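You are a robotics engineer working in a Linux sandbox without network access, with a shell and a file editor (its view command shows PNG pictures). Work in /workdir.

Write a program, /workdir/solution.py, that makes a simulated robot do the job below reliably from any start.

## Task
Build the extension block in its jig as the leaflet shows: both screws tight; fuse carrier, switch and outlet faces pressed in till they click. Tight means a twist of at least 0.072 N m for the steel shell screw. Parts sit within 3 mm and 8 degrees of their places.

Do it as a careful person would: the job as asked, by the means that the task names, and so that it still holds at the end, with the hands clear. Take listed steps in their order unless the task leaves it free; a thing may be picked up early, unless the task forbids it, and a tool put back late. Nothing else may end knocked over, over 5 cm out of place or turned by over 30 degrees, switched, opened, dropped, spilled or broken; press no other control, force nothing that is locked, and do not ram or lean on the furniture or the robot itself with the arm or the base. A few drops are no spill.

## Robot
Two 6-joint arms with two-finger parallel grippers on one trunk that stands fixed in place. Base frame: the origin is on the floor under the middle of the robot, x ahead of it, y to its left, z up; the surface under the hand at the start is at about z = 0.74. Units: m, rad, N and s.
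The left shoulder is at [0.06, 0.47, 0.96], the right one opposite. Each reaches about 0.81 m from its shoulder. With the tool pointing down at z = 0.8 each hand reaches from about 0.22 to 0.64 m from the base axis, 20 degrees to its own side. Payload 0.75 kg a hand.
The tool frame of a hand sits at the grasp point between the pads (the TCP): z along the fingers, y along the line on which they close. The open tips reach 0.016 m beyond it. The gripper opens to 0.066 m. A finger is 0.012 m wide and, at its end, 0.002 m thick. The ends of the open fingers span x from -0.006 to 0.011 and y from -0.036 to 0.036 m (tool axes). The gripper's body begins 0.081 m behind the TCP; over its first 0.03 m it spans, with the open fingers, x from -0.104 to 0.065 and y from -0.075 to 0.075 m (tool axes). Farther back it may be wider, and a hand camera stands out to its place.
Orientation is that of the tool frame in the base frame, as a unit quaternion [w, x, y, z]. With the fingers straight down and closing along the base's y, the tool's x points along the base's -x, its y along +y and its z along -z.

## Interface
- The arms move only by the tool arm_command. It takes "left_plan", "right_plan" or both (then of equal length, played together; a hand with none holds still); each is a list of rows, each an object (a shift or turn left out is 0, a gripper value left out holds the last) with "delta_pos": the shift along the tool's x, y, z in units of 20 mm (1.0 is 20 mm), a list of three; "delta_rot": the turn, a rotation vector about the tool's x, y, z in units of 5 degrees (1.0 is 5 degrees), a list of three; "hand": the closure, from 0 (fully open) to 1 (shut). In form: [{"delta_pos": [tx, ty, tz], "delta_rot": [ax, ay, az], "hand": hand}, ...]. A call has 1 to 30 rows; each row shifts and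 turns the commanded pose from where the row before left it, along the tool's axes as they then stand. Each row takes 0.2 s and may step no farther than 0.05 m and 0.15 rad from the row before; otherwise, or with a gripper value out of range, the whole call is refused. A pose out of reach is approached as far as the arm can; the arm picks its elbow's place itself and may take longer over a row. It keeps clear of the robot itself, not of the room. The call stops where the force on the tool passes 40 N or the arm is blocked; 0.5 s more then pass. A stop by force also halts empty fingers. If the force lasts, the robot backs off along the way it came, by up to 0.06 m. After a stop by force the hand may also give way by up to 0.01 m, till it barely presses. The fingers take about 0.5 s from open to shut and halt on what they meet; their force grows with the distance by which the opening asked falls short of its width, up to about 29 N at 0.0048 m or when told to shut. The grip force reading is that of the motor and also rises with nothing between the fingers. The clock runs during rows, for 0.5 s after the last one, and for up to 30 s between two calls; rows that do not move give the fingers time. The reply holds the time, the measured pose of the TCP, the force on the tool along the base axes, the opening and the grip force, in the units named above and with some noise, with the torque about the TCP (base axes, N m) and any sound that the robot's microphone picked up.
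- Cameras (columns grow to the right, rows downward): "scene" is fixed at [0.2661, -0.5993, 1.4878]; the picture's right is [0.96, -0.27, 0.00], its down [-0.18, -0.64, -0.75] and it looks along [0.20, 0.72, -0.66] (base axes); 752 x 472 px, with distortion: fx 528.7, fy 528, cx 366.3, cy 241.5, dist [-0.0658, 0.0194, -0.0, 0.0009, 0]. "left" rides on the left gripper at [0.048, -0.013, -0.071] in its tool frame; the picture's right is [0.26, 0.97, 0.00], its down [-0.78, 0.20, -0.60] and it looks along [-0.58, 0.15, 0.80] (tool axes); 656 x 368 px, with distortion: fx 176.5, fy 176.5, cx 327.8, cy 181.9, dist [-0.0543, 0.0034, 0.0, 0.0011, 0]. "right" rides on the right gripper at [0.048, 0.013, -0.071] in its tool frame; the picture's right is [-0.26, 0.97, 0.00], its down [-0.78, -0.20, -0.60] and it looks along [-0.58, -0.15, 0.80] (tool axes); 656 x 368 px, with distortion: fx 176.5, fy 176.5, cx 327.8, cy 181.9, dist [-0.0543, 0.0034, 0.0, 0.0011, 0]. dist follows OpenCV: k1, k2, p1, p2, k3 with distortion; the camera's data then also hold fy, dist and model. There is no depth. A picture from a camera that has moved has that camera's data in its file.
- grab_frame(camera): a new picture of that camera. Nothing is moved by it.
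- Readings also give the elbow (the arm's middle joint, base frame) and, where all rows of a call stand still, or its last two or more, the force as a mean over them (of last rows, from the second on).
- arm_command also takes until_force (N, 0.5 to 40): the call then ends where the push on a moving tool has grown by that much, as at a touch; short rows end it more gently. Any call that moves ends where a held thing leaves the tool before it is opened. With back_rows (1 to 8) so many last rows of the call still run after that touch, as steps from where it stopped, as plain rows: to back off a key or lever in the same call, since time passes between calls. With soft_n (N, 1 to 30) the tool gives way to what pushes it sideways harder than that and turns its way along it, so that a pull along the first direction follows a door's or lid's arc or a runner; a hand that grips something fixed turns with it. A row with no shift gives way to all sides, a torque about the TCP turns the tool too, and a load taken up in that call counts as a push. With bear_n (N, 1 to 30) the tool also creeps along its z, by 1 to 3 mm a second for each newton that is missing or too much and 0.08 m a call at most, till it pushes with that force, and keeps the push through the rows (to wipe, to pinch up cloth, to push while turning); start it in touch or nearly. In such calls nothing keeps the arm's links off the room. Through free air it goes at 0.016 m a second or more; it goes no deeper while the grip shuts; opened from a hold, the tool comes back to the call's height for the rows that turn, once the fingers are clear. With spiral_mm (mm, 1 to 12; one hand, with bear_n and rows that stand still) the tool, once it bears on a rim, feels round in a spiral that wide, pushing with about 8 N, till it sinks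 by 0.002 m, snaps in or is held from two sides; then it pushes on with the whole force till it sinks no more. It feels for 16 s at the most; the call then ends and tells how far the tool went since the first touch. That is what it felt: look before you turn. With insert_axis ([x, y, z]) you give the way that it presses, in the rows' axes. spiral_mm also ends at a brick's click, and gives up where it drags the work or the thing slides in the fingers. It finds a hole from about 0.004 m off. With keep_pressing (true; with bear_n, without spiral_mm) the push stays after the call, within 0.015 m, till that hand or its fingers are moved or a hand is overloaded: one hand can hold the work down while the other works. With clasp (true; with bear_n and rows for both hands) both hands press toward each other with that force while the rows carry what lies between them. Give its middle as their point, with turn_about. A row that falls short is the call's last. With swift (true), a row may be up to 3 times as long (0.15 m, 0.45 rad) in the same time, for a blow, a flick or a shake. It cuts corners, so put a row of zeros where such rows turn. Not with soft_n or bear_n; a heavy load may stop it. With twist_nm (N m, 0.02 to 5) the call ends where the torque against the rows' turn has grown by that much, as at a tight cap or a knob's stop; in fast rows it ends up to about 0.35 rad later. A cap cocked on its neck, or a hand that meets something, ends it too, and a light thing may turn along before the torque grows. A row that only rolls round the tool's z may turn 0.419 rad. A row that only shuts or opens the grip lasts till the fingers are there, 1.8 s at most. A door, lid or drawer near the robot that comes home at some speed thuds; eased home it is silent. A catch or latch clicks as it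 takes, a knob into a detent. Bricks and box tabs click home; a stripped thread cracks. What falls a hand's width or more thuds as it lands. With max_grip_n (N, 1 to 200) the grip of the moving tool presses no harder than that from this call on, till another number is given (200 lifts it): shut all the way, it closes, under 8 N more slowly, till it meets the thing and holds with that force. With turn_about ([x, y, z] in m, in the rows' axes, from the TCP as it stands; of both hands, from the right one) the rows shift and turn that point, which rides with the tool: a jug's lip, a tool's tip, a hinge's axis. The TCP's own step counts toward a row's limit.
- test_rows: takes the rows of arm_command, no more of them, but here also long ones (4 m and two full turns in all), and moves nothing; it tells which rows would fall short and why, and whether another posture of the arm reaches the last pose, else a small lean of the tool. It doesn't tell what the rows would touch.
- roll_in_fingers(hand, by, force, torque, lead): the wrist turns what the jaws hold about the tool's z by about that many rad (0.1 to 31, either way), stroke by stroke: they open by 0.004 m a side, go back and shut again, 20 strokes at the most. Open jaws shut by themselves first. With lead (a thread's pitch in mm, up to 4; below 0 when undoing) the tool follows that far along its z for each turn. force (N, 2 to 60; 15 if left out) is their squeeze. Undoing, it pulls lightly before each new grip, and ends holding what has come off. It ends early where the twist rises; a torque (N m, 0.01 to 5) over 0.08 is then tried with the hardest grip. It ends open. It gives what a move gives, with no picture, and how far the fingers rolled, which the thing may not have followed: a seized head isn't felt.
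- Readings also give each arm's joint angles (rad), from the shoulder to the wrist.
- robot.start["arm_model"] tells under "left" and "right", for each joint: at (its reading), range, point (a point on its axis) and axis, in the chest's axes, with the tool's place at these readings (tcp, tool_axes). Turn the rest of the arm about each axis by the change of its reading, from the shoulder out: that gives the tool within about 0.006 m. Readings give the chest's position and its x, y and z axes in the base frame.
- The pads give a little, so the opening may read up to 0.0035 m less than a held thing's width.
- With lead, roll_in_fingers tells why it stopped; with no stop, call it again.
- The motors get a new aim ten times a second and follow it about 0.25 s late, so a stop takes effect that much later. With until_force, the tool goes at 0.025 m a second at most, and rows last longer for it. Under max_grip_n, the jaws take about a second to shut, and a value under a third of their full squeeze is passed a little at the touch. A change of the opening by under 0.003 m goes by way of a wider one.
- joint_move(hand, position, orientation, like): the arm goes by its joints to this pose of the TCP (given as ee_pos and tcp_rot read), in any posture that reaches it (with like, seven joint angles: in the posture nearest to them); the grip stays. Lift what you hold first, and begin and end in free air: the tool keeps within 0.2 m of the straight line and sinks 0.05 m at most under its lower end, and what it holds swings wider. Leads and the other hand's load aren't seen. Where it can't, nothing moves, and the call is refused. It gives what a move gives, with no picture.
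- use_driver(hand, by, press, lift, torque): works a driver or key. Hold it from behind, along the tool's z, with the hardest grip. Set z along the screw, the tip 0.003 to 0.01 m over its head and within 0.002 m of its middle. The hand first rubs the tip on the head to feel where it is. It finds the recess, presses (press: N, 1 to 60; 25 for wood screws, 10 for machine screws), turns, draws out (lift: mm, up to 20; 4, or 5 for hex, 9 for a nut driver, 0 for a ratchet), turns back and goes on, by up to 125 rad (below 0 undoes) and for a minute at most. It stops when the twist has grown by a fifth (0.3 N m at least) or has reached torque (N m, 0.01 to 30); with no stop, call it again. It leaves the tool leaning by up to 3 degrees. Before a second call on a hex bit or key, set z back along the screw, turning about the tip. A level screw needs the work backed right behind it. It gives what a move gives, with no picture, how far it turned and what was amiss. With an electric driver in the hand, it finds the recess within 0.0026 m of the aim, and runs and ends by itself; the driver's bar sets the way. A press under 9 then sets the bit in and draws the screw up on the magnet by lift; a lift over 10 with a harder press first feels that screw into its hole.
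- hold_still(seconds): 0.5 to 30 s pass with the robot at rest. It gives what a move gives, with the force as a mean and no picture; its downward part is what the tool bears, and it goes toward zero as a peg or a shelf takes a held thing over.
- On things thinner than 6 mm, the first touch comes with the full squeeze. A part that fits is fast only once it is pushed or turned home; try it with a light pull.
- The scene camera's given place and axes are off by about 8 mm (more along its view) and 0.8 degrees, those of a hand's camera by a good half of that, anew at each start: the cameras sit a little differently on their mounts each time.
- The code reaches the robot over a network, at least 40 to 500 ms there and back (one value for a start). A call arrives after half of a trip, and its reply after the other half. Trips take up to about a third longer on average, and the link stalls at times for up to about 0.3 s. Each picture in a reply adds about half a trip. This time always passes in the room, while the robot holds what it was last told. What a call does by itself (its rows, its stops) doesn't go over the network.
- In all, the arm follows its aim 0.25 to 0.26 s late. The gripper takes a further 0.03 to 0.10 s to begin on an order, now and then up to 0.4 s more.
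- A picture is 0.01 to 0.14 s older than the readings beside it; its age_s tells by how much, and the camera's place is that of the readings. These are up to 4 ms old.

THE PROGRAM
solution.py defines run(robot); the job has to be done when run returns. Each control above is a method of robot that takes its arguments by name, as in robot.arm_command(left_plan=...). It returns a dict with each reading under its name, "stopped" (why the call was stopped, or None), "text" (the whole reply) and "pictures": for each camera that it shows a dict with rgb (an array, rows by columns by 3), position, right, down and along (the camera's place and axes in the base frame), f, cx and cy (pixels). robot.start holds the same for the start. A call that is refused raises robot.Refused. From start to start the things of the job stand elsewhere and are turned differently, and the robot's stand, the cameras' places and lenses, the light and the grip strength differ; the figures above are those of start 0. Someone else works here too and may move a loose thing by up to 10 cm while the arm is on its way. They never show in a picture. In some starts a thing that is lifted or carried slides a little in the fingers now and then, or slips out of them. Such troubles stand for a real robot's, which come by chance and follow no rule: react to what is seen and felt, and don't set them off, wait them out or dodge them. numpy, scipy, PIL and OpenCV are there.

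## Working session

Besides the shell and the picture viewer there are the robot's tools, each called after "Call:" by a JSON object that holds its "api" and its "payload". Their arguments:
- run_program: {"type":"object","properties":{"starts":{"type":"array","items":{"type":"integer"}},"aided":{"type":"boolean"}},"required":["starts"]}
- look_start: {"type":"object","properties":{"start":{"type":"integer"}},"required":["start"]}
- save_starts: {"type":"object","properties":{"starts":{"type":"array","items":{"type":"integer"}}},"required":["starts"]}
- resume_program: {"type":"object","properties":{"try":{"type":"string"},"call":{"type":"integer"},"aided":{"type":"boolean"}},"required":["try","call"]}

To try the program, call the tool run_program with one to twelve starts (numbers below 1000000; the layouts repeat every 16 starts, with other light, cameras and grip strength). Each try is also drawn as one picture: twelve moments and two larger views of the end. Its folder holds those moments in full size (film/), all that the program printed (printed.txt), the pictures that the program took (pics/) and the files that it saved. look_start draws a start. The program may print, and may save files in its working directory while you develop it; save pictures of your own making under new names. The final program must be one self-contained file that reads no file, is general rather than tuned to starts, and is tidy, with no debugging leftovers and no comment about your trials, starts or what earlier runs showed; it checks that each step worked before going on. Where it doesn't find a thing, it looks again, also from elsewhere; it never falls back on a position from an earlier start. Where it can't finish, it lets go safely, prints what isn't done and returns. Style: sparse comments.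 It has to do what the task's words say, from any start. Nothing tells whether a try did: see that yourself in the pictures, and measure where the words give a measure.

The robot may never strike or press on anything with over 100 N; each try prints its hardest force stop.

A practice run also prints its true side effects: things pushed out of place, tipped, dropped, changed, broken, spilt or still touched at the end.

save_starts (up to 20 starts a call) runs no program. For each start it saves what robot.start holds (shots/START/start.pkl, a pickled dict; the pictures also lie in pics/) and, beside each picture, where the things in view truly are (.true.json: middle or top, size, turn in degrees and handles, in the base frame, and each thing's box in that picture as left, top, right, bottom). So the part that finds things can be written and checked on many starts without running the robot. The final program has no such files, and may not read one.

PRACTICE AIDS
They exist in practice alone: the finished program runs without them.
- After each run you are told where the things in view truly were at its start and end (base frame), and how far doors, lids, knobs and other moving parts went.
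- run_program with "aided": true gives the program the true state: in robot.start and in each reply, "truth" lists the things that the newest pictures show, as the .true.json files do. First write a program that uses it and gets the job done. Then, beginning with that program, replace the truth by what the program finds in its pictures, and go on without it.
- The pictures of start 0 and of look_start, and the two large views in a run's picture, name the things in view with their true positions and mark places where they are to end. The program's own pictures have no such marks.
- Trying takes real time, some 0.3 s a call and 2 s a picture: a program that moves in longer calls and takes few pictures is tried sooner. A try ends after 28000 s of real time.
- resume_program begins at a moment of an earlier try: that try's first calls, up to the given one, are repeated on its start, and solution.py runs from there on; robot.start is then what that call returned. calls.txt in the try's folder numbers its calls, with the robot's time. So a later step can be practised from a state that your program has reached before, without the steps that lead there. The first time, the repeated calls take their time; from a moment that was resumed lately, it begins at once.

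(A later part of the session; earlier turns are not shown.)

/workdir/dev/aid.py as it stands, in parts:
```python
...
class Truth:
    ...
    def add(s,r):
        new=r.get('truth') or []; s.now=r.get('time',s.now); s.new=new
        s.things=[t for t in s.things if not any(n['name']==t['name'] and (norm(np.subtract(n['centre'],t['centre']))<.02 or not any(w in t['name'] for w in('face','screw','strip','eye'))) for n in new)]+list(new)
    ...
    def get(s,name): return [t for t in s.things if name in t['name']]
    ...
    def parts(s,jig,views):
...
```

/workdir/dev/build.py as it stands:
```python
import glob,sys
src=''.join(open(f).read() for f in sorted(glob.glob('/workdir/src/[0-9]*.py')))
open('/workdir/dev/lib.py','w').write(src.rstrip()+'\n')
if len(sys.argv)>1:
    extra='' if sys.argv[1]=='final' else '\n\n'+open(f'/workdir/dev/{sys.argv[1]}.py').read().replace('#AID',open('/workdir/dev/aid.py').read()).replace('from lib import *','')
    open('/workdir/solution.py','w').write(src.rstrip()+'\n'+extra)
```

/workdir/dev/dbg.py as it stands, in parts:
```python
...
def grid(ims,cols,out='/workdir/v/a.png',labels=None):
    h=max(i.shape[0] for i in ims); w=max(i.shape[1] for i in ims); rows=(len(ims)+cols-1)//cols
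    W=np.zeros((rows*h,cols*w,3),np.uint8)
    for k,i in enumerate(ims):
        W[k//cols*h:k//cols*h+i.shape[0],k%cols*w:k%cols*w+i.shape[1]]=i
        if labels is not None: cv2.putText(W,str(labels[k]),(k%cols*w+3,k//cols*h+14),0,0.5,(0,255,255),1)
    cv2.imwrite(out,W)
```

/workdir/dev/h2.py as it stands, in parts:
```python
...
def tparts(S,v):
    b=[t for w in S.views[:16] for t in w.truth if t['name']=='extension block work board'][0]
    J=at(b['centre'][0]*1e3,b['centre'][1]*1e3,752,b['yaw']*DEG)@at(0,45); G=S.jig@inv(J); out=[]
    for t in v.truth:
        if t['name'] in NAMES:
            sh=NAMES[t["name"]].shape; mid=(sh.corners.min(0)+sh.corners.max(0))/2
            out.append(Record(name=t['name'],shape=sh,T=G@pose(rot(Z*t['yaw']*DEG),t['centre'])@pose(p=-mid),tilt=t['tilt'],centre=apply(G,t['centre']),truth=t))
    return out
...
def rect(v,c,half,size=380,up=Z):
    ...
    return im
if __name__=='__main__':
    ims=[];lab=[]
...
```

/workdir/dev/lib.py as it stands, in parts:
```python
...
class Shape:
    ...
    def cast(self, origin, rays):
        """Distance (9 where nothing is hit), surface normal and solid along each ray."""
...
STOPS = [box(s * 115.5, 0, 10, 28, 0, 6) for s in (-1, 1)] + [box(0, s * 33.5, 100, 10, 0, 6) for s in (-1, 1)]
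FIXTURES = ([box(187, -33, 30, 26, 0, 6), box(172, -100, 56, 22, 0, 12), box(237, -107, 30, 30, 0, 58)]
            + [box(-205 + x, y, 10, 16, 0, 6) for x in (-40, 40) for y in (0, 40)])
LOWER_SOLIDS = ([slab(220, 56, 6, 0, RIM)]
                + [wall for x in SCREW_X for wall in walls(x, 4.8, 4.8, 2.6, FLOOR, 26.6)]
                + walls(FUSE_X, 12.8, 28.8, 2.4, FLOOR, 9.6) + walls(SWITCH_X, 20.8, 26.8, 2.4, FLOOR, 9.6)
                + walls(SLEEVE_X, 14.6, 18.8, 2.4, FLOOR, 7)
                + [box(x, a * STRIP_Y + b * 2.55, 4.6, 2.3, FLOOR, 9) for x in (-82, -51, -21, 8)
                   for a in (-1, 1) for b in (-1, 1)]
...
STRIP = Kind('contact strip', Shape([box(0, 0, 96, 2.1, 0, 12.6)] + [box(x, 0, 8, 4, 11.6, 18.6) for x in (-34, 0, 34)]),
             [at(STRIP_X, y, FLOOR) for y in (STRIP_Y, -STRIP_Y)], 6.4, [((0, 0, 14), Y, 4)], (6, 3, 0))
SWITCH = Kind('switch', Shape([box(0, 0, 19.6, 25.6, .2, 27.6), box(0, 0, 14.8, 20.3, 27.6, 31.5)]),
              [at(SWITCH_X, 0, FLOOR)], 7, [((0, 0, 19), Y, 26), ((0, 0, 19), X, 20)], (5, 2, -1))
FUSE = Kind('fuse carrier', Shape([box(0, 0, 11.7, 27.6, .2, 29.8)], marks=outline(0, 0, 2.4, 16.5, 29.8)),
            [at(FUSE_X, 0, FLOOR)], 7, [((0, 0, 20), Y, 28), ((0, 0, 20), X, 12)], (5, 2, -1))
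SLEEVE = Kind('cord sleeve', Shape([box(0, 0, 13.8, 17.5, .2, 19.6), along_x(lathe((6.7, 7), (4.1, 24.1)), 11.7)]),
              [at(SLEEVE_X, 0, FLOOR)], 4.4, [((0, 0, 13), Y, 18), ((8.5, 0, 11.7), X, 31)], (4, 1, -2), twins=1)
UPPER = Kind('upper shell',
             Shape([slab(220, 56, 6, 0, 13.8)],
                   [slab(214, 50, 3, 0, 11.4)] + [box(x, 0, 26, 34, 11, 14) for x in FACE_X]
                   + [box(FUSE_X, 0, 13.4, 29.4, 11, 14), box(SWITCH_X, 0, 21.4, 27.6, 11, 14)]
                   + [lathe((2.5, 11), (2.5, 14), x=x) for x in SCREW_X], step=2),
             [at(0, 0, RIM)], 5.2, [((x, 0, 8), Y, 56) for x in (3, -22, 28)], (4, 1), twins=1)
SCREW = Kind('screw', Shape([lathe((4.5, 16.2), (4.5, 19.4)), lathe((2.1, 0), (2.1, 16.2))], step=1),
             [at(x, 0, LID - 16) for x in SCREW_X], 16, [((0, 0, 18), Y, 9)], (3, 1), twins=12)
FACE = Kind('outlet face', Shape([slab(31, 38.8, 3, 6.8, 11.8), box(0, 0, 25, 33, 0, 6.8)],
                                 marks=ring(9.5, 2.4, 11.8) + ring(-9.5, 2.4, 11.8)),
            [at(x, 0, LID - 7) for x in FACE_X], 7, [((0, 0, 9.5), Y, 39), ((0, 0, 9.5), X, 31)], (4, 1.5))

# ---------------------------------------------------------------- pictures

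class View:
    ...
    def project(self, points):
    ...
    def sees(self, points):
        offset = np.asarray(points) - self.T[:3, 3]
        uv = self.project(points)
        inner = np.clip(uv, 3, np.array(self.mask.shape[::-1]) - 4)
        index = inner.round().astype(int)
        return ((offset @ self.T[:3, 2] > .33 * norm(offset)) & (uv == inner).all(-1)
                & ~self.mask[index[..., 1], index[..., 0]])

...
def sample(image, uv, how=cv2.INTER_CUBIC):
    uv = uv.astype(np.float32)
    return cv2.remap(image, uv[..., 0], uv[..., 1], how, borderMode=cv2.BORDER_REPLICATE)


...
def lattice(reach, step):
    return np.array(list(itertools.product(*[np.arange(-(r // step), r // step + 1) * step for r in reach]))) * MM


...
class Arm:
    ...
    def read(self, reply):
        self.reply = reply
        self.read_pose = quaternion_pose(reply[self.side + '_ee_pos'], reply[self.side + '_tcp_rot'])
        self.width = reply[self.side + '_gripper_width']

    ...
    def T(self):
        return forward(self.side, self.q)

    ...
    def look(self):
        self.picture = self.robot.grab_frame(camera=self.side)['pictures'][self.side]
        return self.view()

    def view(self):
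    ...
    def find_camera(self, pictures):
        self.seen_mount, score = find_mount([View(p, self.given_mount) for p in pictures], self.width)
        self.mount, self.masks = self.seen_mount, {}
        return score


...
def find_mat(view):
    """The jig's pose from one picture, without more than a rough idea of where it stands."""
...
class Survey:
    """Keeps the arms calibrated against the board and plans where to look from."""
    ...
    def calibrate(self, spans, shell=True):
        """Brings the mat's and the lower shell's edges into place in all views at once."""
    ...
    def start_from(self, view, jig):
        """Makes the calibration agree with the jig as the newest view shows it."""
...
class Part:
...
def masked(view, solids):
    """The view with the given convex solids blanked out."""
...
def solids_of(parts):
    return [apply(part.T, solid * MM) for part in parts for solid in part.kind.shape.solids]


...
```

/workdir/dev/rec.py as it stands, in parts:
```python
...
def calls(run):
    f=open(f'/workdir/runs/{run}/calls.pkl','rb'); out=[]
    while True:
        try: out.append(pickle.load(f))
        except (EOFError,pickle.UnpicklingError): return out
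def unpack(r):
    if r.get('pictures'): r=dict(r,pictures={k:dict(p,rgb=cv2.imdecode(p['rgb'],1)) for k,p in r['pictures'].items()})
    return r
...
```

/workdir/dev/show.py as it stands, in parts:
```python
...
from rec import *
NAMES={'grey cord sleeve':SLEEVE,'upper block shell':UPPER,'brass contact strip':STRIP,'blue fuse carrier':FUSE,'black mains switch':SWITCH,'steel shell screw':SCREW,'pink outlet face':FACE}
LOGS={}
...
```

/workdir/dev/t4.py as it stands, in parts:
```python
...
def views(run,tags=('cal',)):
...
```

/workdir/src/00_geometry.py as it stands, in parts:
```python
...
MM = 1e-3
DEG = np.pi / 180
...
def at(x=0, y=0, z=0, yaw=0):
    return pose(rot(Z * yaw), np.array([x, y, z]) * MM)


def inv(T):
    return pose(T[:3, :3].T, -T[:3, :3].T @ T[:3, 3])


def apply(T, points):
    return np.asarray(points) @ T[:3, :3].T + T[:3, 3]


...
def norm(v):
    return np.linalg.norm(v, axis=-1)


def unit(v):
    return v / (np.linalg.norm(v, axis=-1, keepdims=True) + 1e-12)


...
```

View /workdir/v/a.png

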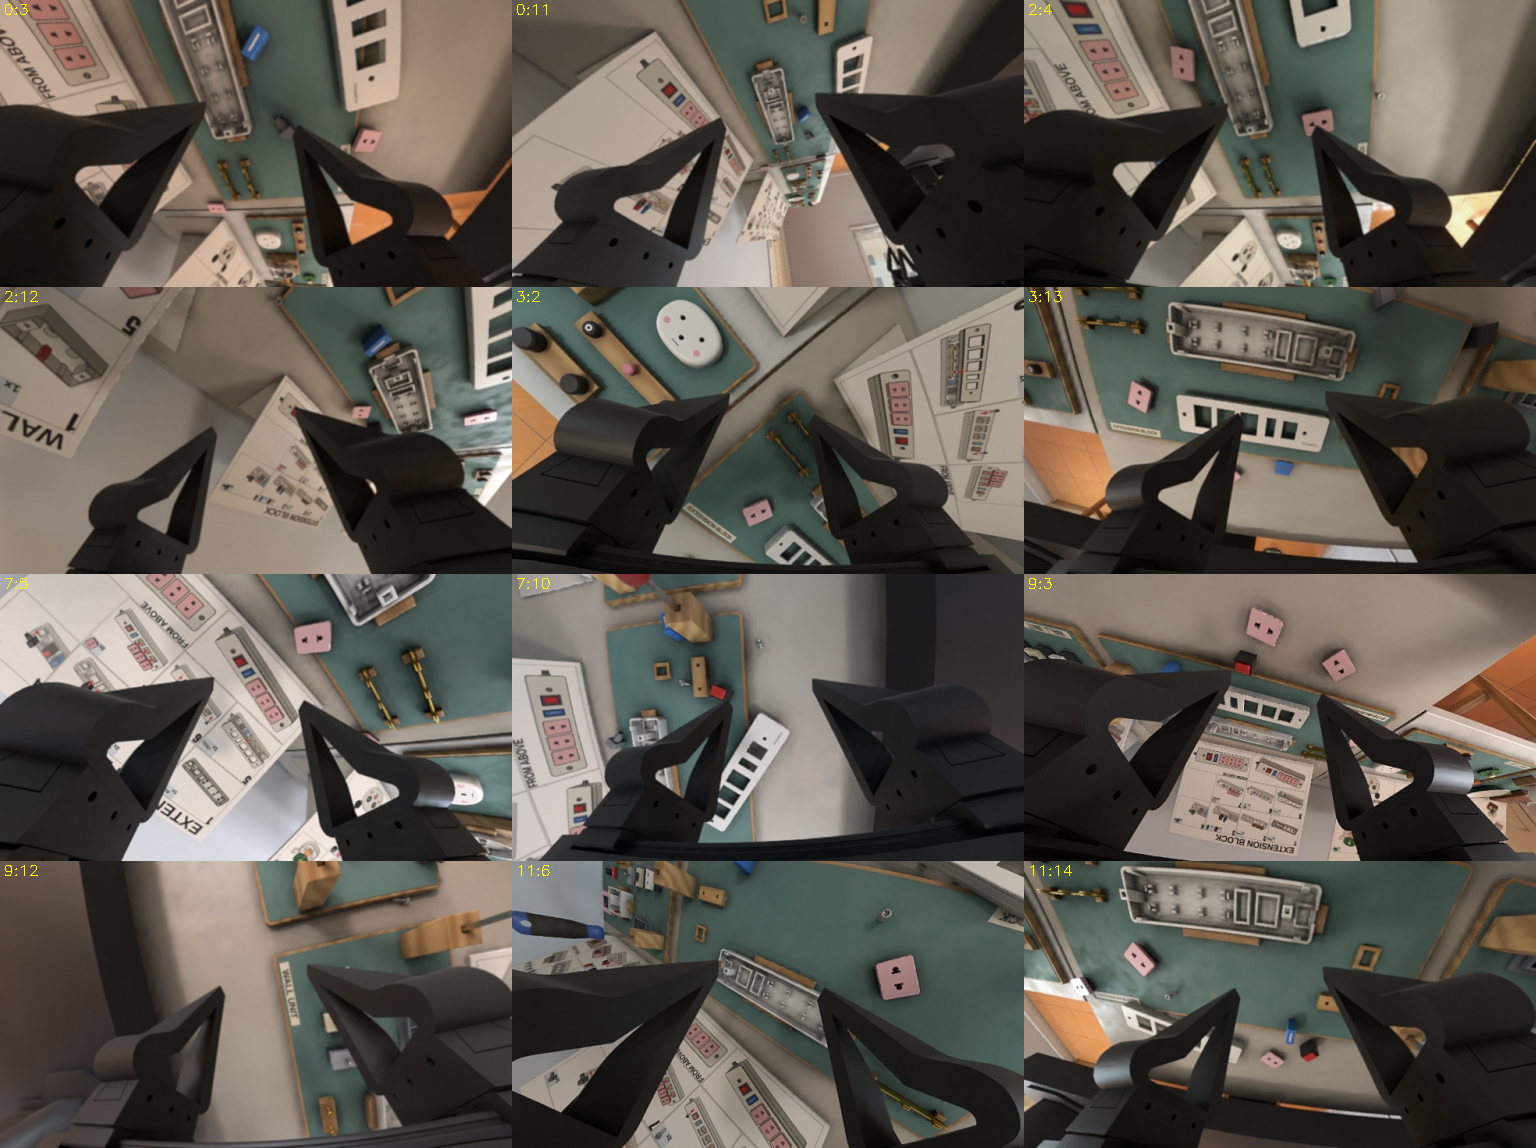

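```bash
cd /workdir/runs/010_start5; awk -F'[][ ]' '$2>=457 && $2<=540' log.txt | grep -v "held\|corner \[" | cut -c1-200 | head -48; cd /workdir/dev; python3 - <<'E'
from show import *
L=calls('010_start5')
for c in list(range(464,476,2))+list(range(514,530)):
    tr=L[c][2].get('truth',[]); print(c,[(t['name'].split()[0],t['centre'],t['tilt'],t['foot_top_z']) for t in tr if 'shell' in t['name'] and 'screw' not in t['name']])
E
```

```text
[457 1000s c71] refit upper shell 0.76 [ 5.4  2.9 -0.4 -8.2  3.3 -0.3]
[457 1000s c71] pick upper shell left cost 0.46 tilt 7.97 q [-0.91   0.732  1.453 -0.116  0.852 -2.415]
[460 1005s c71]   at [ 0.7  0.1 -0.5  1.9 -0.8 -4.6]
[461 1007s c71]   width 54.9 [ 1.7 -0.2 -0.6  1.8 -3.7 -5.8]
[466 1014s c72] hover shell 0.52 58 [ 2.   0.   0.1 -0.1  0.3  0.5] part in seat [-3.2 -3.6  6.4 -0.1  8.2  1.7]
[466 1014s c72] q [-0.769  0.926  0.983 -0.1    1.155 -2.314] tilt 6.96
[469 1020s c72] TRIAL upper shell peck [0. 0.] OK pre [ -2.   -3.7   0.2 -12.7   7.1  -0.8] end [-0.9 -1.7 -0.5 -5.6  5.7 -1.7] 5s
[470 1020s c72] in shell 0.0 10 [0. 0. 0. 0. 0. 0.] part in seat [-1.2  1.1  0.  -7.5 -8.2 -2.4]
[470 1020s c72] true [ 0.  0. 23.] yaw 0 tilt 1 z [0.768, 0.783]
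[472 1022s c72]   press 3 [-0.4 -1.9 -0.8 -1.   3.7 -2.3] [-6.5, 5.2, 7.5]
[473 1024s c72]   press 6 [-0.2 -1.7 -0.9 -1.   3.7 -2.2] [3.5, -3.1, 12.3]
[477 1029s c72] done upper shell true [ 1.  0. 23.] yaw 0 tilt 0 z [0.768, 0.782]
[477 1029s c77] plan screw 4.86
[477 1029s c94]   rest 4.86
[479 1054s c94] refit screw 0.3 [  -2.2    6.     0.    -0.4   -0.3 -140.7]
[479 1054s c94] pick screw left cost 4.86 tilt 0.03 q [-0.794  0.514  1.835 -0.     0.793 -2.231]
[482 1059s c94]   at [ 0.3 -1.4  1.4 -5.7 -4.4  2.4]
[483 1061s c94]   width 0.0 [ 0.5 -0.5  0.5 -0.4 -7.7 -4.7]
[490 1077s c95] set down screw [   0. -110.    0.] [-1.6  0.5 -1.6  2.2 -0.5 -2.5]
[492 1081s c97] plan screw 4.86
[492 1081s c116]   rest 4.86
[494 1104s c117] refit screw 0.01 [  -5.9   -2.9   -0.    -0.     0.  -139.7]
[494 1104s c117] pick screw left cost 4.86 tilt 0.0 q [-1.008  0.844  1.186 -0.     1.111  0.696]
[497 1109s c117]   at [ 1.4 -1.4  1.8 -5.2 -4.9 -2. ]
[498 1111s c117]   width 0.0 [ 1.4 -1.5  1.4 -5.2 -4.9 -2. ]
[504 1119s c117] set down screw [   0. -110.    0.] [ 1.3 -1.1 -0.5 -6.7 -7.2  0.2]
[508 1127s c120] refit screw 0.01 [-0.2 -6.1  0.   0.  -0.  -0.1]
[508 1127s c120] pick screw left cost 4.86 tilt 0.0 q [-0.999  0.875  1.119  0.     1.148  0.566]
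[511 1132s c120]   at [-0.4 -0.  -0.7  0.6  3.4  2.3]
[512 1134s c120]   width 0.0 [-0.4 -0.4 -0.7 -0.8  2.1 -0.6]
[518 1149s c120] hover shell 0.78 109 [ 0.9 -0.5 -0.2 -3.8 -2.1 -5.1] part in seat [-11.3  -5.3  17.1 -18.2 124.   -2.9]
[518 1149s c120] q [-0.73   0.808  1.142  0.086  1.284 -2.328] tilt 7.01
[521 1155s c120] TRIAL screw peck [0. 0.] OK pre [-0.6 -0.4 16.1 -0.2 -0.3  2.3] end [ 1.   0.3 10.6 -0.6 -6.1 -0.8] 6s
[522 1155s c121] in shell 0.78 102 [ 1.2 -0.1 -0.  -1.9 -3.5 -3.2] part in seat [ 0.6  0.4 13.  -1.4 -7.7 -3.8]
[522 1155s c121] true [-144.  -71.   10.] yaw 0 tilt 0 z [0.752, 0.772]
[523 1157s c121]   press 3 [-1.5 -2.5  7.2 -7.6  1.  -3.9] [-4.7, 4.4, 1.1]
[524 1158s c121]   press 6 [ -2.   -3.7   4.3 -11.9   2.5  -6.8] [-1.8, 1.0, 2.4]
[525 1160s c121] true [-144.  -71.   10.] yaw 0 tilt 0 z [0.752, 0.772]
[528 1162s c121] released true [-144.  -71.   10.] yaw 0 tilt 0 z [0.752, 0.772]
[528 1162s c121] q [-0.708  0.832  1.204  0.     1.106  0.857]
[534 1183s c121]    >> arm_command  heard: pop, pop
[534 1183s c121] at [-1.243  0.962 12.533  1.634  2.979 -1.146]
[535 1186s c121]    >> roll_in_fingers the jaws are shut, and hold nothing fingers rolled: 0.0 strokes: 0 stopped: the jaws are shut, and hold nothing
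[535 1186s c121] rolled 3 [-3.7  4.4 12.9 14.7 18.2  4.8] true [-142.  -70.   10.] yaw 0 tilt 0 z [0.752, 0.772]
[536 1188s c121]    >> roll_in_fingers the jaws are shut, and hold nothing fingers rolled: 0.0 strokes: 0 stopped: the jaws are shut, and hold nothing
[536 1188s c121] rolled 6 [-3.6  4.4 12.9 14.7 18.2  4.8] true [-142.  -70.   10.] yaw 0 tilt 0 z [0.752, 0.772]
[537 1191s c121]    >> roll_in_fingers the jaws are shut, and hold nothing fingers rolled: 0.0 strokes: 0 stopped: the jaws are shut, and hold nothing
[537 1191s c121] rolled 12 [-3.6  4.4 12.9 16.2 19.6  4.9] true [-142.  -70.   10.] yaw 0 tilt 0 z [0.752, 0.772]
464 [('upper', [0.465, 0.026, 0.797], 1, [0.787, 0.806]), ('lower', [0.466, 0.023, 0.765], 0, [0.752, 0.779])]
466 [('upper', [0.465, 0.025, 0.782], 1, [0.773, 0.79]), ('lower', [0.466, 0.023, 0.765], 0, [0.752, 0.779])]
468 [('upper', [0.466, 0.024, 0.776], 1, [0.768, 0.784]), ('lower', [0.466, 0.023, 0.765], 0, [0.752, 0.779])]
470 [('upper', [0.467, 0.023, 0.775], 1, [0.768, 0.783]), ('lower', [0.467, 0.023, 0.765], 0, [0.752, 0.779])]
472 [('upper', [0.467, 0.021, 0.775], 0, [0.768, 0.782]), ('lower', [0.467, 0.022, 0.765], 0, [0.752, 0.779])]
474 [('upper', [0.467, 0.021, 0.775], 0, [0.768, 0.782]), ('lower', [0.467, 0.022, 0.765], 0, [0.752, 0.779])]
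514 [('upper', [0.467, 0.021, 0.775], 0, [0.768, 0.782]), ('lower', [0.467, 0.022, 0.765], 0, [0.752, 0.779])]
515 [('upper', [0.467, 0.021, 0.775], 0, [0.768, 0.782]), ('lower', [0.467, 0.022, 0.765], 0, [0.752, 0.779])]
516 [('upper', [0.467, 0.021, 0.775], 0, [0.768, 0.782]), ('lower', [0.467, 0.022, 0.765], 0, [0.752, 0.779])]
517 [('upper', [0.467, 0.021, 0.775], 0, [0.768, 0.782]), ('lower', [0.467, 0.022, 0.765], 0, [0.752, 0.779])]
518 [('upper', [0.467, 0.021, 0.775], 0, [0.768, 0.782]), ('lower', [0.467, 0.022, 0.765], 0, [0.752, 0.779])]
519 [('upper', [0.467, 0.021, 0.775], 0, [0.768, 0.782]), ('lower', [0.467, 0.022, 0.765], 0, [0.752, 0.779])]
520 [('upper', [0.467, 0.021, 0.775], 0, [0.768, 0.782]), ('lower', [0.467, 0.022, 0.765], 0, [0.752, 0.779])]
521 [('upper', [0.467, 0.021, 0.775], 0, [0.768, 0.782]), ('lower', [0.467, 0.022, 0.765], 0, [0.752, 0.779])]
522 [('upper', [0.467, 0.021, 0.775], 0, [0.768, 0.782]), ('lower', [0.467, 0.022, 0.765], 0, [0.752, 0.779])]
523 [('upper', [0.467, 0.021, 0.775], 0, [0.768, 0.782]), ('lower', [0.467, 0.022, 0.765], 0, [0.752, 0.779])]
524 [('upper', [0.467, 0.021, 0.775], 0, [0.768, 0.782]), ('lower', [0.467, 0.022, 0.765], 0, [0.752, 0.779])]
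525 [('upper', [0.467, 0.021, 0.775], 0, [0.768, 0.782]), ('lower', [0.467, 0.022, 0.765], 0, [0.752, 0.779])]
526 [('upper', [0.467, 0.021, 0.775], 0, [0.768, 0.782]), ('lower', [0.467, 0.022, 0.765], 0, [0.752, 0.779])]
527 [('upper', [0.467, 0.021, 0.775], 0, [0.768, 0.782]), ('lower', [0.467, 0.022, 0.765], 0, [0.752, 0.779])]
528 [('upper', [0.467, 0.021, 0.775], 0, [0.768, 0.782]), ('lower', [0.467, 0.022, 0.765], 0, [0.752, 0.779])]
529 [('upper', [0.467, 0.021, 0.775], 0, [0.768, 0.782]), ('lower', [0.467, 0.022, 0.765], 0, [0.752, 0.779])]
```

```bash
cd /workdir/dev; python3 - <<'E'
from show import *
L=calls('010_start5')
for c in list(range(529,537))+[545,600,650,len(L)-1]:
    r=L[c][2]; tr=r.get('truth',[]); print(c,L[c][0][:5],r.get('left_ee_pos'),r.get('left_ft_force'),[(t['name'].split()[1],t['centre'],t['tilt'],t['foot_top_z']) for t in tr if any(w in t['name'] for w in('fuse','switch','block shell'))])
for c in (533,534): print(L[c][1], L[c][2]['text'][-200:])
E
grep -n "snap\|pop" ../runs/010_start5/log.txt | cut -c1-120; ls ../runs/010_start5 ../runs/010_start5/film | head -40
```

```text
529 arm_c [0.4632, 0.1242, 0.8088] [-4.4, 3.8, 2.2] [('block', [0.467, 0.021, 0.775], 0, [0.768, 0.782]), ('fuse', [0.467, -0.006, 0.77], 0, [0.755, 0.785]), ('mains', [0.467, -0.034, 0.771], 0, [0.755, 0.787]), ('block', [0.467, 0.022, 0.765], 0, [0.752, 0.779])]
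530 arm_c [0.463, 0.1241, 0.7996] [-2.7, 3.5, 2.1] [('block', [0.467, 0.021, 0.775], 0, [0.768, 0.782]), ('fuse', [0.467, -0.006, 0.77], 0, [0.755, 0.785]), ('mains', [0.467, -0.034, 0.771], 0, [0.755, 0.787]), ('block', [0.467, 0.022, 0.765], 0, [0.752, 0.779])]
531 arm_c [0.4629, 0.124, 0.7995] [-2.1, 3.6, 2.7] [('block', [0.467, 0.021, 0.775], 0, [0.768, 0.782]), ('fuse', [0.467, -0.006, 0.77], 0, [0.755, 0.785]), ('mains', [0.467, -0.034, 0.771], 0, [0.755, 0.787]), ('block', [0.467, 0.022, 0.765], 0, [0.752, 0.779])]
532 arm_c [0.4636, 0.1237, 0.7988] [2.8, -1.6, 12.0] [('block', [0.467, 0.021, 0.775], 0, [0.768, 0.782]), ('fuse', [0.467, -0.006, 0.77], 0, [0.755, 0.785]), ('mains', [0.467, -0.034, 0.771], 0, [0.755, 0.787]), ('block', [0.467, 0.022, 0.765], 0, [0.752, 0.779])]
533 arm_c [0.464, 0.1233, 0.7986] [-10.6, 10.1, 19.7] [('block', [0.467, 0.021, 0.775], 0, [0.768, 0.782]), ('fuse', [0.467, -0.006, 0.77], 0, [0.755, 0.785]), ('mains', [0.467, -0.034, 0.771], 0, [0.755, 0.787]), ('block', [0.467, 0.022, 0.765], 0, [0.752, 0.779])]
534 arm_c [0.4652, 0.1217, 0.7986] [-9.7, 9.4, 31.6] [('block', [0.467, 0.02, 0.775], 0, [0.768, 0.782]), ('fuse', [0.467, -0.007, 0.77], 2, [0.755, 0.785]), ('mains', [0.467, -0.035, 0.771], 2, [0.755, 0.788]), ('block', [0.467, 0.022, 0.765], 0, [0.752, 0.779])]
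535 roll_ [0.4627, 0.1251, 0.7989] [-7.9, 6.5, 1.9] [('block', [0.466, 0.022, 0.775], 0, [0.768, 0.782]), ('fuse', [0.466, -0.006, 0.77], 0, [0.755, 0.785]), ('mains', [0.466, -0.034, 0.771], 0, [0.755, 0.787]), ('block', [0.466, 0.023, 0.765], 0, [0.752, 0.779])]
536 roll_ [0.4628, 0.1251, 0.7989] [-6.4, 5.9, 2.6] [('block', [0.466, 0.022, 0.775], 0, [0.768, 0.782]), ('fuse', [0.466, -0.006, 0.77], 0, [0.755, 0.785]), ('mains', [0.466, -0.034, 0.771], 0, [0.755, 0.787]), ('block', [0.466, 0.023, 0.765], 0, [0.752, 0.779])]
545 arm_c [0.3924, 0.1693, 0.7895] [1.1, -1.3, 2.5] [('block', [0.466, 0.022, 0.775], 0, [0.768, 0.782]), ('fuse', [0.466, -0.006, 0.77], 0, [0.755, 0.785]), ('mains', [0.466, -0.034, 0.771], 0, [0.755, 0.787]), ('block', [0.466, 0.023, 0.765], 0, [0.752, 0.779])]
600 arm_c [0.2704, 0.4694, 1.0879] [0.7, 0.0, 0.5] [('block', [0.467, 0.027, 0.775], 0, [0.768, 0.782]), ('fuse', [0.467, -0.004, 0.772], 8, [0.756, 0.787]), ('mains', [0.467, -0.031, 0.773], 9, [0.756, 0.791]), ('block', [0.466, 0.023, 0.765], 0, [0.752, 0.779])]
650 grab_ None None [('block', [0.466, 0.025, 0.775], 0, [0.768, 0.782]), ('fuse', [0.466, -0.005, 0.772], 5, [0.756, 0.787]), ('mains', [0.467, -0.033, 0.773], 4, [0.756, 0.79]), ('block', [0.466, 0.022, 0.765], 0, [0.752, 0.779])]
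787 grab_ None None [('block', [0.467, 0.026, 0.775], 0, [0.768, 0.782]), ('fuse', [0.467, -0.004, 0.772], 7, [0.756, 0.787]), ('mains', [0.467, -0.032, 0.773], 7, [0.756, 0.79]), ('block', [0.467, 0.023, 0.765], 0, [0.752, 0.779])]
{'left_plan': [{'delta_pos': [-0.17918114365452556, 0.11073430557141384, 0.002520115567078429], 'delta_rot': [-0.06077940656893843, -0.1393343380684906, -0.030260210973394715]}, {'delta_pos': [-0.04321590710053003, 0.047320377762011256, 0.1148211589368453], 'delta_rot': [-0.0011912770742532042, -0.016349405660872934, -0.0057190685927593216]}, {'delta_pos': [-0.04307017100554089, 0.04726417751456935, 0.11487780130208236], 'delta_rot': [-0.0011829445283401093, -0.016358934918872022, -0.005691807459972325]}]} , -0.463, 1.2503]
left joints allow a turn about the tool's z of: [2.094, -3.84]
chest position: [-0.0005, 0.0002, 0.9601]
chest axes: [[1.0, 0.0, 0.0005], [0.0, 1.0, -0.0001], [-0.0005, 0.0001, 1.0]]
{'left_plan': [{'delta_pos': [0.059442466775690844, -0.07888505228015874, 0.0015705834729096146], 'delta_rot': [0.034036081708556265, 0.04101603236677291, 0.014882526018538244]}, {'delta_pos': [-0.013266524312995076, 0.01724315529705589, 0.09086801077197171], 'delta_rot': [-0.0031807316080163426, -0.009003842423195454, -0.0078227753369781]}, {'delta_pos': [-0.013200535215748127, 0.017201289143833898, 0.09088122597477599], 'delta_rot': [-0.003180505791490021, -0.009004830787387405, -0.007811062319821298]}, {'delta_pos': [-0.013134554978019158, 0.01715937245077015, 0.0908942716621397], 'delta_rot': [-0.0031351296853956967, -0.009021747279011182, -0.12239087837623373]}, {'delta_pos': [-0.013239100753267147, 0.01698586577996708, 0.09090714756115337], 'delta_rot': [-0.0030895373151011212, -0.009038445817915297, -0.007787566030618326]}, {'delta_pos':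 [-0.013172719486011925, 0.01694450994517427, 0.09091985338877118], 'delta_rot': [-0.0030890095296014107, -0.009039720744635922, -0.007775782154479364]}, {'delta_pos': [0.17459708824916764, 0.18016458999647322, 0.08268982281353088], 'delta_rot': [-0.008117717198303958, -0.008610698972167553, -0.11306729956078738]}]} 03]
left joints allow a turn about the tool's z of: [2.094, -3.84]
chest position: [-0.0007, 0.0001, 0.96]
chest axes: [[1.0, 0.0, 0.0008], [0.0, 1.0, -0.0002], [-0.0008, 0.0002, 1.0]]
heard: pop, pop
141:[305 650s c61]    >> arm_command  heard: snap
175:[356 747s c63]    >> arm_command  heard: snap
270:[534 1183s c121]    >> arm_command  heard: pop, pop
../runs/010_start5:
calls.pkl
calls.txt
dbg
film
film.png
log.txt
pics
printed.txt
solution.py

../runs/010_start5/film:
00_0s.png
01_49s.png
02_112s.png
03_198s.png
04_287s.png
05_407s.png
06_592s.png
07_818s.png
08_1075s.png
09_1336s.png
10_1560s.png
11_1745s.png
```

```bash
cd /workdir/dev; cat > mkdata.py <<'E'
"calibrated scans + true parts from recorded runs -> data/RUN.pkl"
from dbg import *
import lib
from rec import *
exec(open('aid.py').read()); note=lambda *a:None
def load(run): return pickle.load(open(f'/workdir/dev/data/{run}.pkl','rb'))
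def build(run):
    L=calls(run); R=Record(start=unpack(L[0][2])); S=Survey(R); tr=Truth(Record(start=R.start,Refused=None)); n={'left':0,'right':0}
    for name,kw,r in L[1:]:
        if name!='grab_frame':
            for a in S.arms.values(): a.read(r)
            if any(x.get('hand',0)>.05 for k in('left_plan','right_plan') for x in kw.get(k,[])): break
            continue
        if kw['camera']=='scene' or n[kw['camera']]>=8: continue
        r=unpack(r); arm=S.arms[kw['camera']]; first=arm.picture; arm.picture=r['pictures'][arm.side]; tr.add(r)
        if n[arm.side]==0:
            arm.find_camera([first,arm.picture]); v=arm.view(); f=find_mat(v); assert f.score>.5
            S.views.append(v); S.start_from(v,f.T); S.calibrate((6,4,3))
        else: S.views.append(arm.view()); S.calibrate((16,10,6) if n[arm.side]<4 else (8,4))
        n[arm.side]+=1
        if len(S.views)==16: break
    S.calibrate((4,3,2,1.5)); S.true=[(p.kind.name,p.T) for p in tr.parts(S.jig,S.views)]
    for v in S.views: v.cache={}
    pickle.dump(S,open(f'data/{run}.pkl','wb')); print(run,len(S.views),len(S.true),flush=True)
if __name__=='__main__':
    os.makedirs('data',exist_ok=True)
    for run in sys.argv[1:]:
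        try: build(run)
        except Exception as e: print(run,'failed',repr(e))
E
python3 build.py; (python3 mkdata.py 007_start0 007_start2 007_start3 007_start7 007_start9 007_start11 008_start1 008_start10 008_start5 008_start0 008_start2 > /tmp/o1 2>&1 &  python3 mkdata.py 008_start3 008_start9 008_start11 009_start1 009_start10 009_start3 009_start5 010_start2 010_start4 010_start5 010_start14 > /tmp/o2 2>&1; wait); cat /tmp/o1 /tmp/o2 | tr '\n' ';'
```

```text
007_start0 16 11;007_start2 16 11;007_start3 16 11;007_start7 16 11;007_start9 16 11;007_start11 16 11;008_start1 16 11;008_start10 16 11;008_start5 16 11;008_start0 16 11;008_start2 16 11;008_start3 16 11;008_start9 16 11;008_start11 16 11;009_start1 16 11;009_start10 16 11;009_start3 16 11;009_start5 16 11;010_start2 16 11;010_start4 16 11;010_start5 16 11;010_start14 16 11;
```

```bash
cd /workdir/dev; cat > m4.py <<'E'
from dbg import *
KINDS={k.name:k for k in(STRIP,SWITCH,FUSE,SLEEVE,UPPER,SCREW,FACE)}
COL={'contact strip':(0,220,220),'switch':(0,0,255),'fuse carrier':(255,80,0),'cord sleeve':(200,0,200),'upper shell':(255,255,255),'screw':(255,255,0),'outlet face':(180,150,255),'mat':(0,200,0),'bench':(120,120,120),'wood':(0,110,200)}
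data={k:[] for k in COL}; refs=[]
for f in sorted(glob.glob('data/*.pkl')):
    S=pickle.load(open(f,'rb')); parts=[Part(KINDS[n],T) for n,T in S.true]
    for v in S.views:
        lg=np.log(v.rgb+8.).astype(np.float32); w=masked(v,solids_of(parts)+[apply(S.jig,s*MM) for s in STOPS+FIXTURES+LOWER_SOLIDS[:1]])
        def grab(P,view=v): P=P[view.sees(P)]; return sample(lg,view.project(P)[None])[0] if len(P) else np.zeros((0,3))
        m=grab(apply(S.jig,lattice((250,110,0),10)+[0,-.045,0]),w)
        if len(m)<50: continue
        ref=np.median(m,0); refs.append(np.r_[ref]); data['mat'].append(m[::20]-ref)
        data['bench'].append(grab(apply(S.jig,lattice((260,30,0),20)+[0,-.215,-.012]),w)[::2]-ref)
        data['wood'].append(grab(apply(S.jig,np.vstack([lattice((45,0,0),15)+[0,-.0335,.006],lattice((8,6,0),6)+[.172,-.1,.012]])))-ref)
        for p in parts:
            if not v.sees(p.centre) or norm(p.centre-v.T[:3,3])>.3: continue
            P=apply(p.T,p.kind.middle+(np.random.rand(40,3)-.5)*(p.kind.high-p.kind.low)*.7); P=P[v.sees(P)]; o=apply(inv(p.T),v.T[:3,3]); hit=p.kind.shape.cast(o,unit(apply(inv(p.T),P)-o))[0]<9
            data[p.kind.name].append(grab(P[hit])[:12]-ref)
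refs=np.array(refs); print('mat ref R-G,B-G,G',np.percentile(np.c_[refs[:,0]-refs[:,1],refs[:,2]-refs[:,1],refs[:,1]],[2,25,50,75,98],axis=0).T)
im=np.zeros((700,1400,3),np.uint8)
pts=[]
for k,d in data.items():
    d=np.vstack(d); d=np.c_[d[:,0]-d[:,1],d[:,2]-d[:,1],d.mean(1)]; print(k,len(d),np.percentile(d,[10,50,90],axis=0).T.round(2).tolist())
    pts+=[(x,COL[k]) for x in d[np.random.permutation(len(d))[:900]]]
for i in np.random.permutation(len(pts)):
    x,c=pts[i]; cv2.circle(im,(int(250+x[0]*250),int(350-x[1]*300)),1,c,-1); cv2.circle(im,(int(950+x[0]*250),int(350-x[2]*220)),1,c,-1)
for a in np.arange(-1,2,.5): cv2.putText(im,str(a),(int(250+a*250),690),0,.4,(255,255,255)); cv2.putText(im,str(a),(2,int(350-a*300)),0,.4,(255,255,255)); cv2.putText(im,str(a),(700,int(350-a*220)),0,.4,(255,255,255))
cv2.imwrite('/workdir/v/a.png',im)
E
python3 m4.py
```

```text
mat ref R-G,B-G,G [[-0.221 -0.194 -0.171 -0.146 -0.101]
 [-0.142 -0.116 -0.099 -0.084 -0.022]
 [ 4.373  4.482  4.531  4.601  4.792]]
contact strip 1656 [[0.2, 0.34, 0.44], [-0.91, -0.63, -0.35], [-1.1, -0.63, -0.02]]
switch 852 [[0.15, 0.53, 1.46], [-0.1, 0.0, 0.08], [-1.21, -0.74, -0.2]]
fuse carrier 1152 [[-0.35, -0.24, 0.03], [0.3, 0.47, 0.53], [-0.64, -0.01, 0.3]]
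cord sleeve 876 [[0.17, 0.21, 0.24], [0.04, 0.07, 0.1], [-0.64, -0.13, 0.15]]
upper shell 1357 [[0.21, 0.23, 0.25], [0.01, 0.02, 0.04], [0.39, 0.73, 0.82]]
screw 1932 [[0.16, 0.23, 0.28], [-0.03, 0.02, 0.07], [-0.26, 0.06, 0.52]]
outlet face 2748 [[0.4, 0.43, 0.48], [0.04, 0.06, 0.09], [0.17, 0.6, 0.77]]
mat 6534 [[-0.02, 0.0, 0.03], [-0.02, 0.0, 0.02], [-0.22, 0.01, 0.16]]
bench 5301 [[0.24, 0.26, 0.28], [-0.03, -0.02, 0.01], [0.33, 0.49, 0.65]]
wood 3001 [[0.26, 0.44, 0.47], [-0.32, -0.29, -0.01], [-0.05, 0.19, 0.47]]
```

View /workdir/v/a.png

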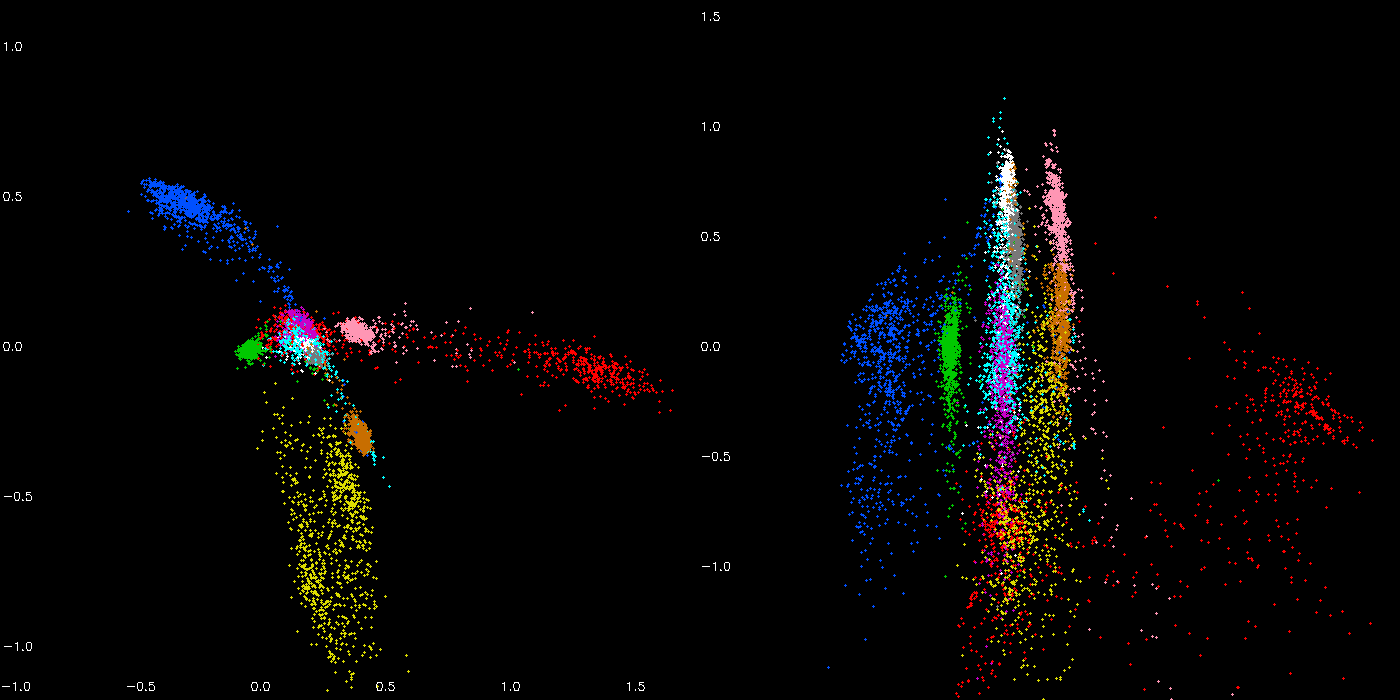

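```bash
cd /workdir/dev; cat > m5.py <<'E'
from dbg import *
N={'grey cord sleeve':'sl','upper block shell':'UP','brass contact strip':'st','blue fuse carrier':'fu','black mains switch':'sw','steel shell screw':'sc','pink outlet face':'fa'}
for s in range(16):
    ts=list({(t['name'],tuple(t['centre'])):t for c in('scene','left','right') for t in json.load(open(f'/workdir/shots/{s}/pics/000_{c}.true.json'))['things']}.values())
    b=[t for t in ts if t['name']=='extension block work board'][0]; J=at(b['centre'][0]*1e3,b['centre'][1]*1e3,752,b['yaw']*DEG)@at(0,45); o=[]
    for t in ts:
        if t['name'] in N:
            p=apply(inv(J),t['centre'])*1e3; n=N[t['name']]
            if n=='st' and abs(p[0]+205)<2 and t['tilt']<8: continue
            o.append(f"{n}({p[0]:.0f},{p[1]:.0f}"+(f" t{t['tilt']}" if t['tilt']>2 else '')+(f" y{t['yaw']+90:.0f}" if n=='UP' else '')+(f" z{(t['foot_top_z'][0]-.752)*1e3:.0f}" if t['foot_top_z'][0]>.7535 else '')+')')
    lf=[t for t in ts if 'leaflet' in t['name']]
    print(s,(J[:2,3]*1e3).round(),' '.join(o),[(apply(inv(J),t['centre'])*1e3).round().tolist() for t in lf if 'exten' in t['name']])
E
python3 m5.py
```

```text
0 [550.  45.] sl(-110,-72) UP(9,-161 y188) fu(-12,-58) sw(288,36 t90) sc(181,-194) sc(168,-65) fa(-279,-121 t44) fa(-153,-181 t23) fa(-292,107) []Traceback (most recent call last):
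  File "/workdir/dev/m5.py", line 5, in <module>
    b=[t for t in ts if t['name']=='extension block work board'][0]; J=at(b['centre'][0]*1e3,b['centre'][1]*1e3,752,b['yaw']*DEG)@at(0,45); o=[]
      ~~~~~~~~~~~~~~~~~~~~~~~~~~~~~~~~~~~~~~~~~~~~~~~~~~~~~~~~~~^^^
IndexError: list index out of range
```

```bash
cd /workdir/dev; python3 - <<'E'
s=open('m5.py').read()
s=s.replace("b=[t for t in ts if t['name']=='extension block work board'][0]; J=at(b['centre'][0]*1e3,b['centre'][1]*1e3,752,b['yaw']*DEG)@at(0,45)","b=[t for t in ts if t['name']=='lower block shell'][0]; J=at(b['centre'][0]*1e3,b['centre'][1]*1e3,752,b['yaw']*DEG)")
open('m5.py','w').write(s)
E
python3 m5.py
```

```text
0 [550.  45.] sl(-110,-72) UP(9,-161 y188) fu(-12,-58) sw(288,36 t90) sc(181,-194) sc(168,-65) fa(-279,-121 t44) fa(-153,-181 t23) fa(-292,107) []Traceback (most recent call last):
  File "/workdir/dev/m5.py", line 5, in <module>
    b=[t for t in ts if t['name']=='lower block shell'][0]; J=at(b['centre'][0]*1e3,b['centre'][1]*1e3,752,b['yaw']*DEG); o=[]
      ~~~~~~~~~~~~~~~~~~~~~~~~~~~~~~~~~~~~~~~~~~~~~~~~~^^^
IndexError: list index out of range
```

```bash
cd /workdir/dev; python3 - <<'E'
s=open('m5.py').read()
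s=s.replace("b=[t for t in ts if t['name']=='lower block shell'][0]; J=at(b['centre'][0]*1e3,b['centre'][1]*1e3,752,b['yaw']*DEG)","""b=[t for t in ts if t['name']=='lower block shell']; J=at(550,45,752,-90*DEG)
    if b: J=at(b[0]['centre'][0]*1e3,b[0]['centre'][1]*1e3,752,b[0]['yaw']*DEG)
    else: print('(assumed)',end='')
    pass""")
open('m5.py','w').write(s)
E
python3 m5.py
```

```text
0 [550.  45.] sl(-110,-72) UP(9,-161 y188) fu(-12,-58) sw(288,36 t90) sc(181,-194) sc(168,-65) fa(-279,-121 t44) fa(-153,-181 t23) fa(-292,107) []
(assumed)1 [550.  45.] sl(227,62) UP(-0,-107 y0) fu(81,49) sw(127,60) sc(144,-208) sc(285,-43) fa(-284,-75 t10) fa(86,-237) fa(-25,-237) []
2 [550.  45.] sl(81,-218) UP(94,-106 y2) fu(149,7) sw(-66,65) sc(-90,-173) fa(26,-241) fa(4,72) fa(-111,-93) []
(assumed)3 [550.  45.] sl(237,125) UP(100,-57 y0) st(-105,90) st(-105,50) fu(161,-136 t90) sw(388,117 t90) sc(346,-20) sc(315,-93) fa(-69,-197) fa(-72,-43) fa(63,-175) []
4 [550.  -5.] sl(117,-167) UP(-0,-107 y0) fu(284,30) sw(131,69) sc(32,-154) fa(-255,133) fa(-92,-189) fa(-161,-157) []
5 [550.  45.] sl(-103,64) UP(-0,-107 y0) fu(159,-149) sw(189,53) sc(2,-211) sc(-16,-178) fa(-268,166) fa(122,-200) fa(-113,-227) []
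6 [550.  45.] sl(285,-10) UP(-37,-162 y81) fu(234,-14) sw(263,-210 t90) sc(174,-59) sc(-120,-191) fa(-277,-51 t26) fa(-251,-153) fa(50,-209) []
(assumed)7 [550.  45.] sl(123,66) UP(56,-154 y-34) st(-155,40) st(-155,0) fu(296,-66) sw(194,-137) sc(266,-196) sc(212,-76) fa(-187,-81) fa(-227,86 t23) fa(-44,68) []
(assumed)8 [550.  45.] sl(116,-74) UP(1,-155 y108) fu(-108,-83) sw(164,-202 t90) sc(266,4) sc(250,43) fa(-191,-121) fa(-225,-236) fa(-258,140) []
9 [550.  45.] sl(229,65) UP(-0,-107 y0) fu(132,-142) sw(12,-189) sc(180,40) sc(273,25 t81) fa(-247,-82) fa(-116,-222) fa(-7,-240) []
10 [550.  45.] sl(-39,-69) UP(-154,-210 t12 y172) fu(239,114) sw(81,-116) sc(104,-51) sc(-41,-113) fa(-147,84 t43) fa(-286,-121 t22) fa(10,-176 t36) []
(assumed)11 [550.  45.] sl(264,102 t90) UP(-82,-213 t7 y-16) fu(109,-154) sw(151,-201) sc(-80,-125) fa(-263,-139 t8) fa(89,-246) fa(-120,-77) []
(assumed)12 [550.  45.] sl(144,71) UP(-0,-150 y225) fu(176,-203) sw(286,-10 t90) fa(-280,-97 t30) fa(-145,-199) fa(-221,-175 t31) []
13 [550.  45.] sl(222,-43) UP(-0,-107 y0) fu(230,-187 t90) sw(260,39) sc(122,-207) fa(-58,64) fa(-83,-185 t23) fa(-191,-257) []
14 [550.  45.] sl(153,-210) UP(-0,-107 y0) fu(152,-130) sw(96,-201) sc(55,-54) sc(242,-27) fa(-153,-96) fa(-16,71) fa(18,-216) []
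15 [550.  45.] sl(261,-15) UP(-169,-161 y-17) fu(-29,-106) sw(161,-148) sc(187,18) fa(-283,-51) fa(-23,-262) fa(142,-223) []
```

```bash
cd /workdir/dev; free -g | head -2; cat > m6.py <<'E'
from dbg import *
from h2 import rect,tparts
ims=[];lab=[]
for s,w,n in((3,'fuse',4),(0,'fuse',3),(9,'fuse',3),(11,'sleeve',4),(0,'sleeve',2),(3,'switch',2),(9,'screw',3),(0,'screw',3)):
    S=pickle.load(open(f'S8_{s}.pkl','rb')); c=[]
    for v in S.views:
        for p in tparts(S,v):
            if w in p.name and 'driver' not in p.name and v.sees(p.centre+lattice((8,8,8),8)).all(): c.append((norm(p.centre-v.T[:3,3]),v,p))
    c.sort(key=lambda e:e[0])
    for d,v,p in c[:n]: ims.append(rect(v,p.centre,.026,240)[0]); lab.append(f'{s} {w} t{p.tilt} {d*1e3:.0f}')
grid(ims,6,labels=lab)
E
python3 m6.py
```

```text
               total        used        free      shared  buff/cache   available
Mem:               3           0           3           0           0           3
```

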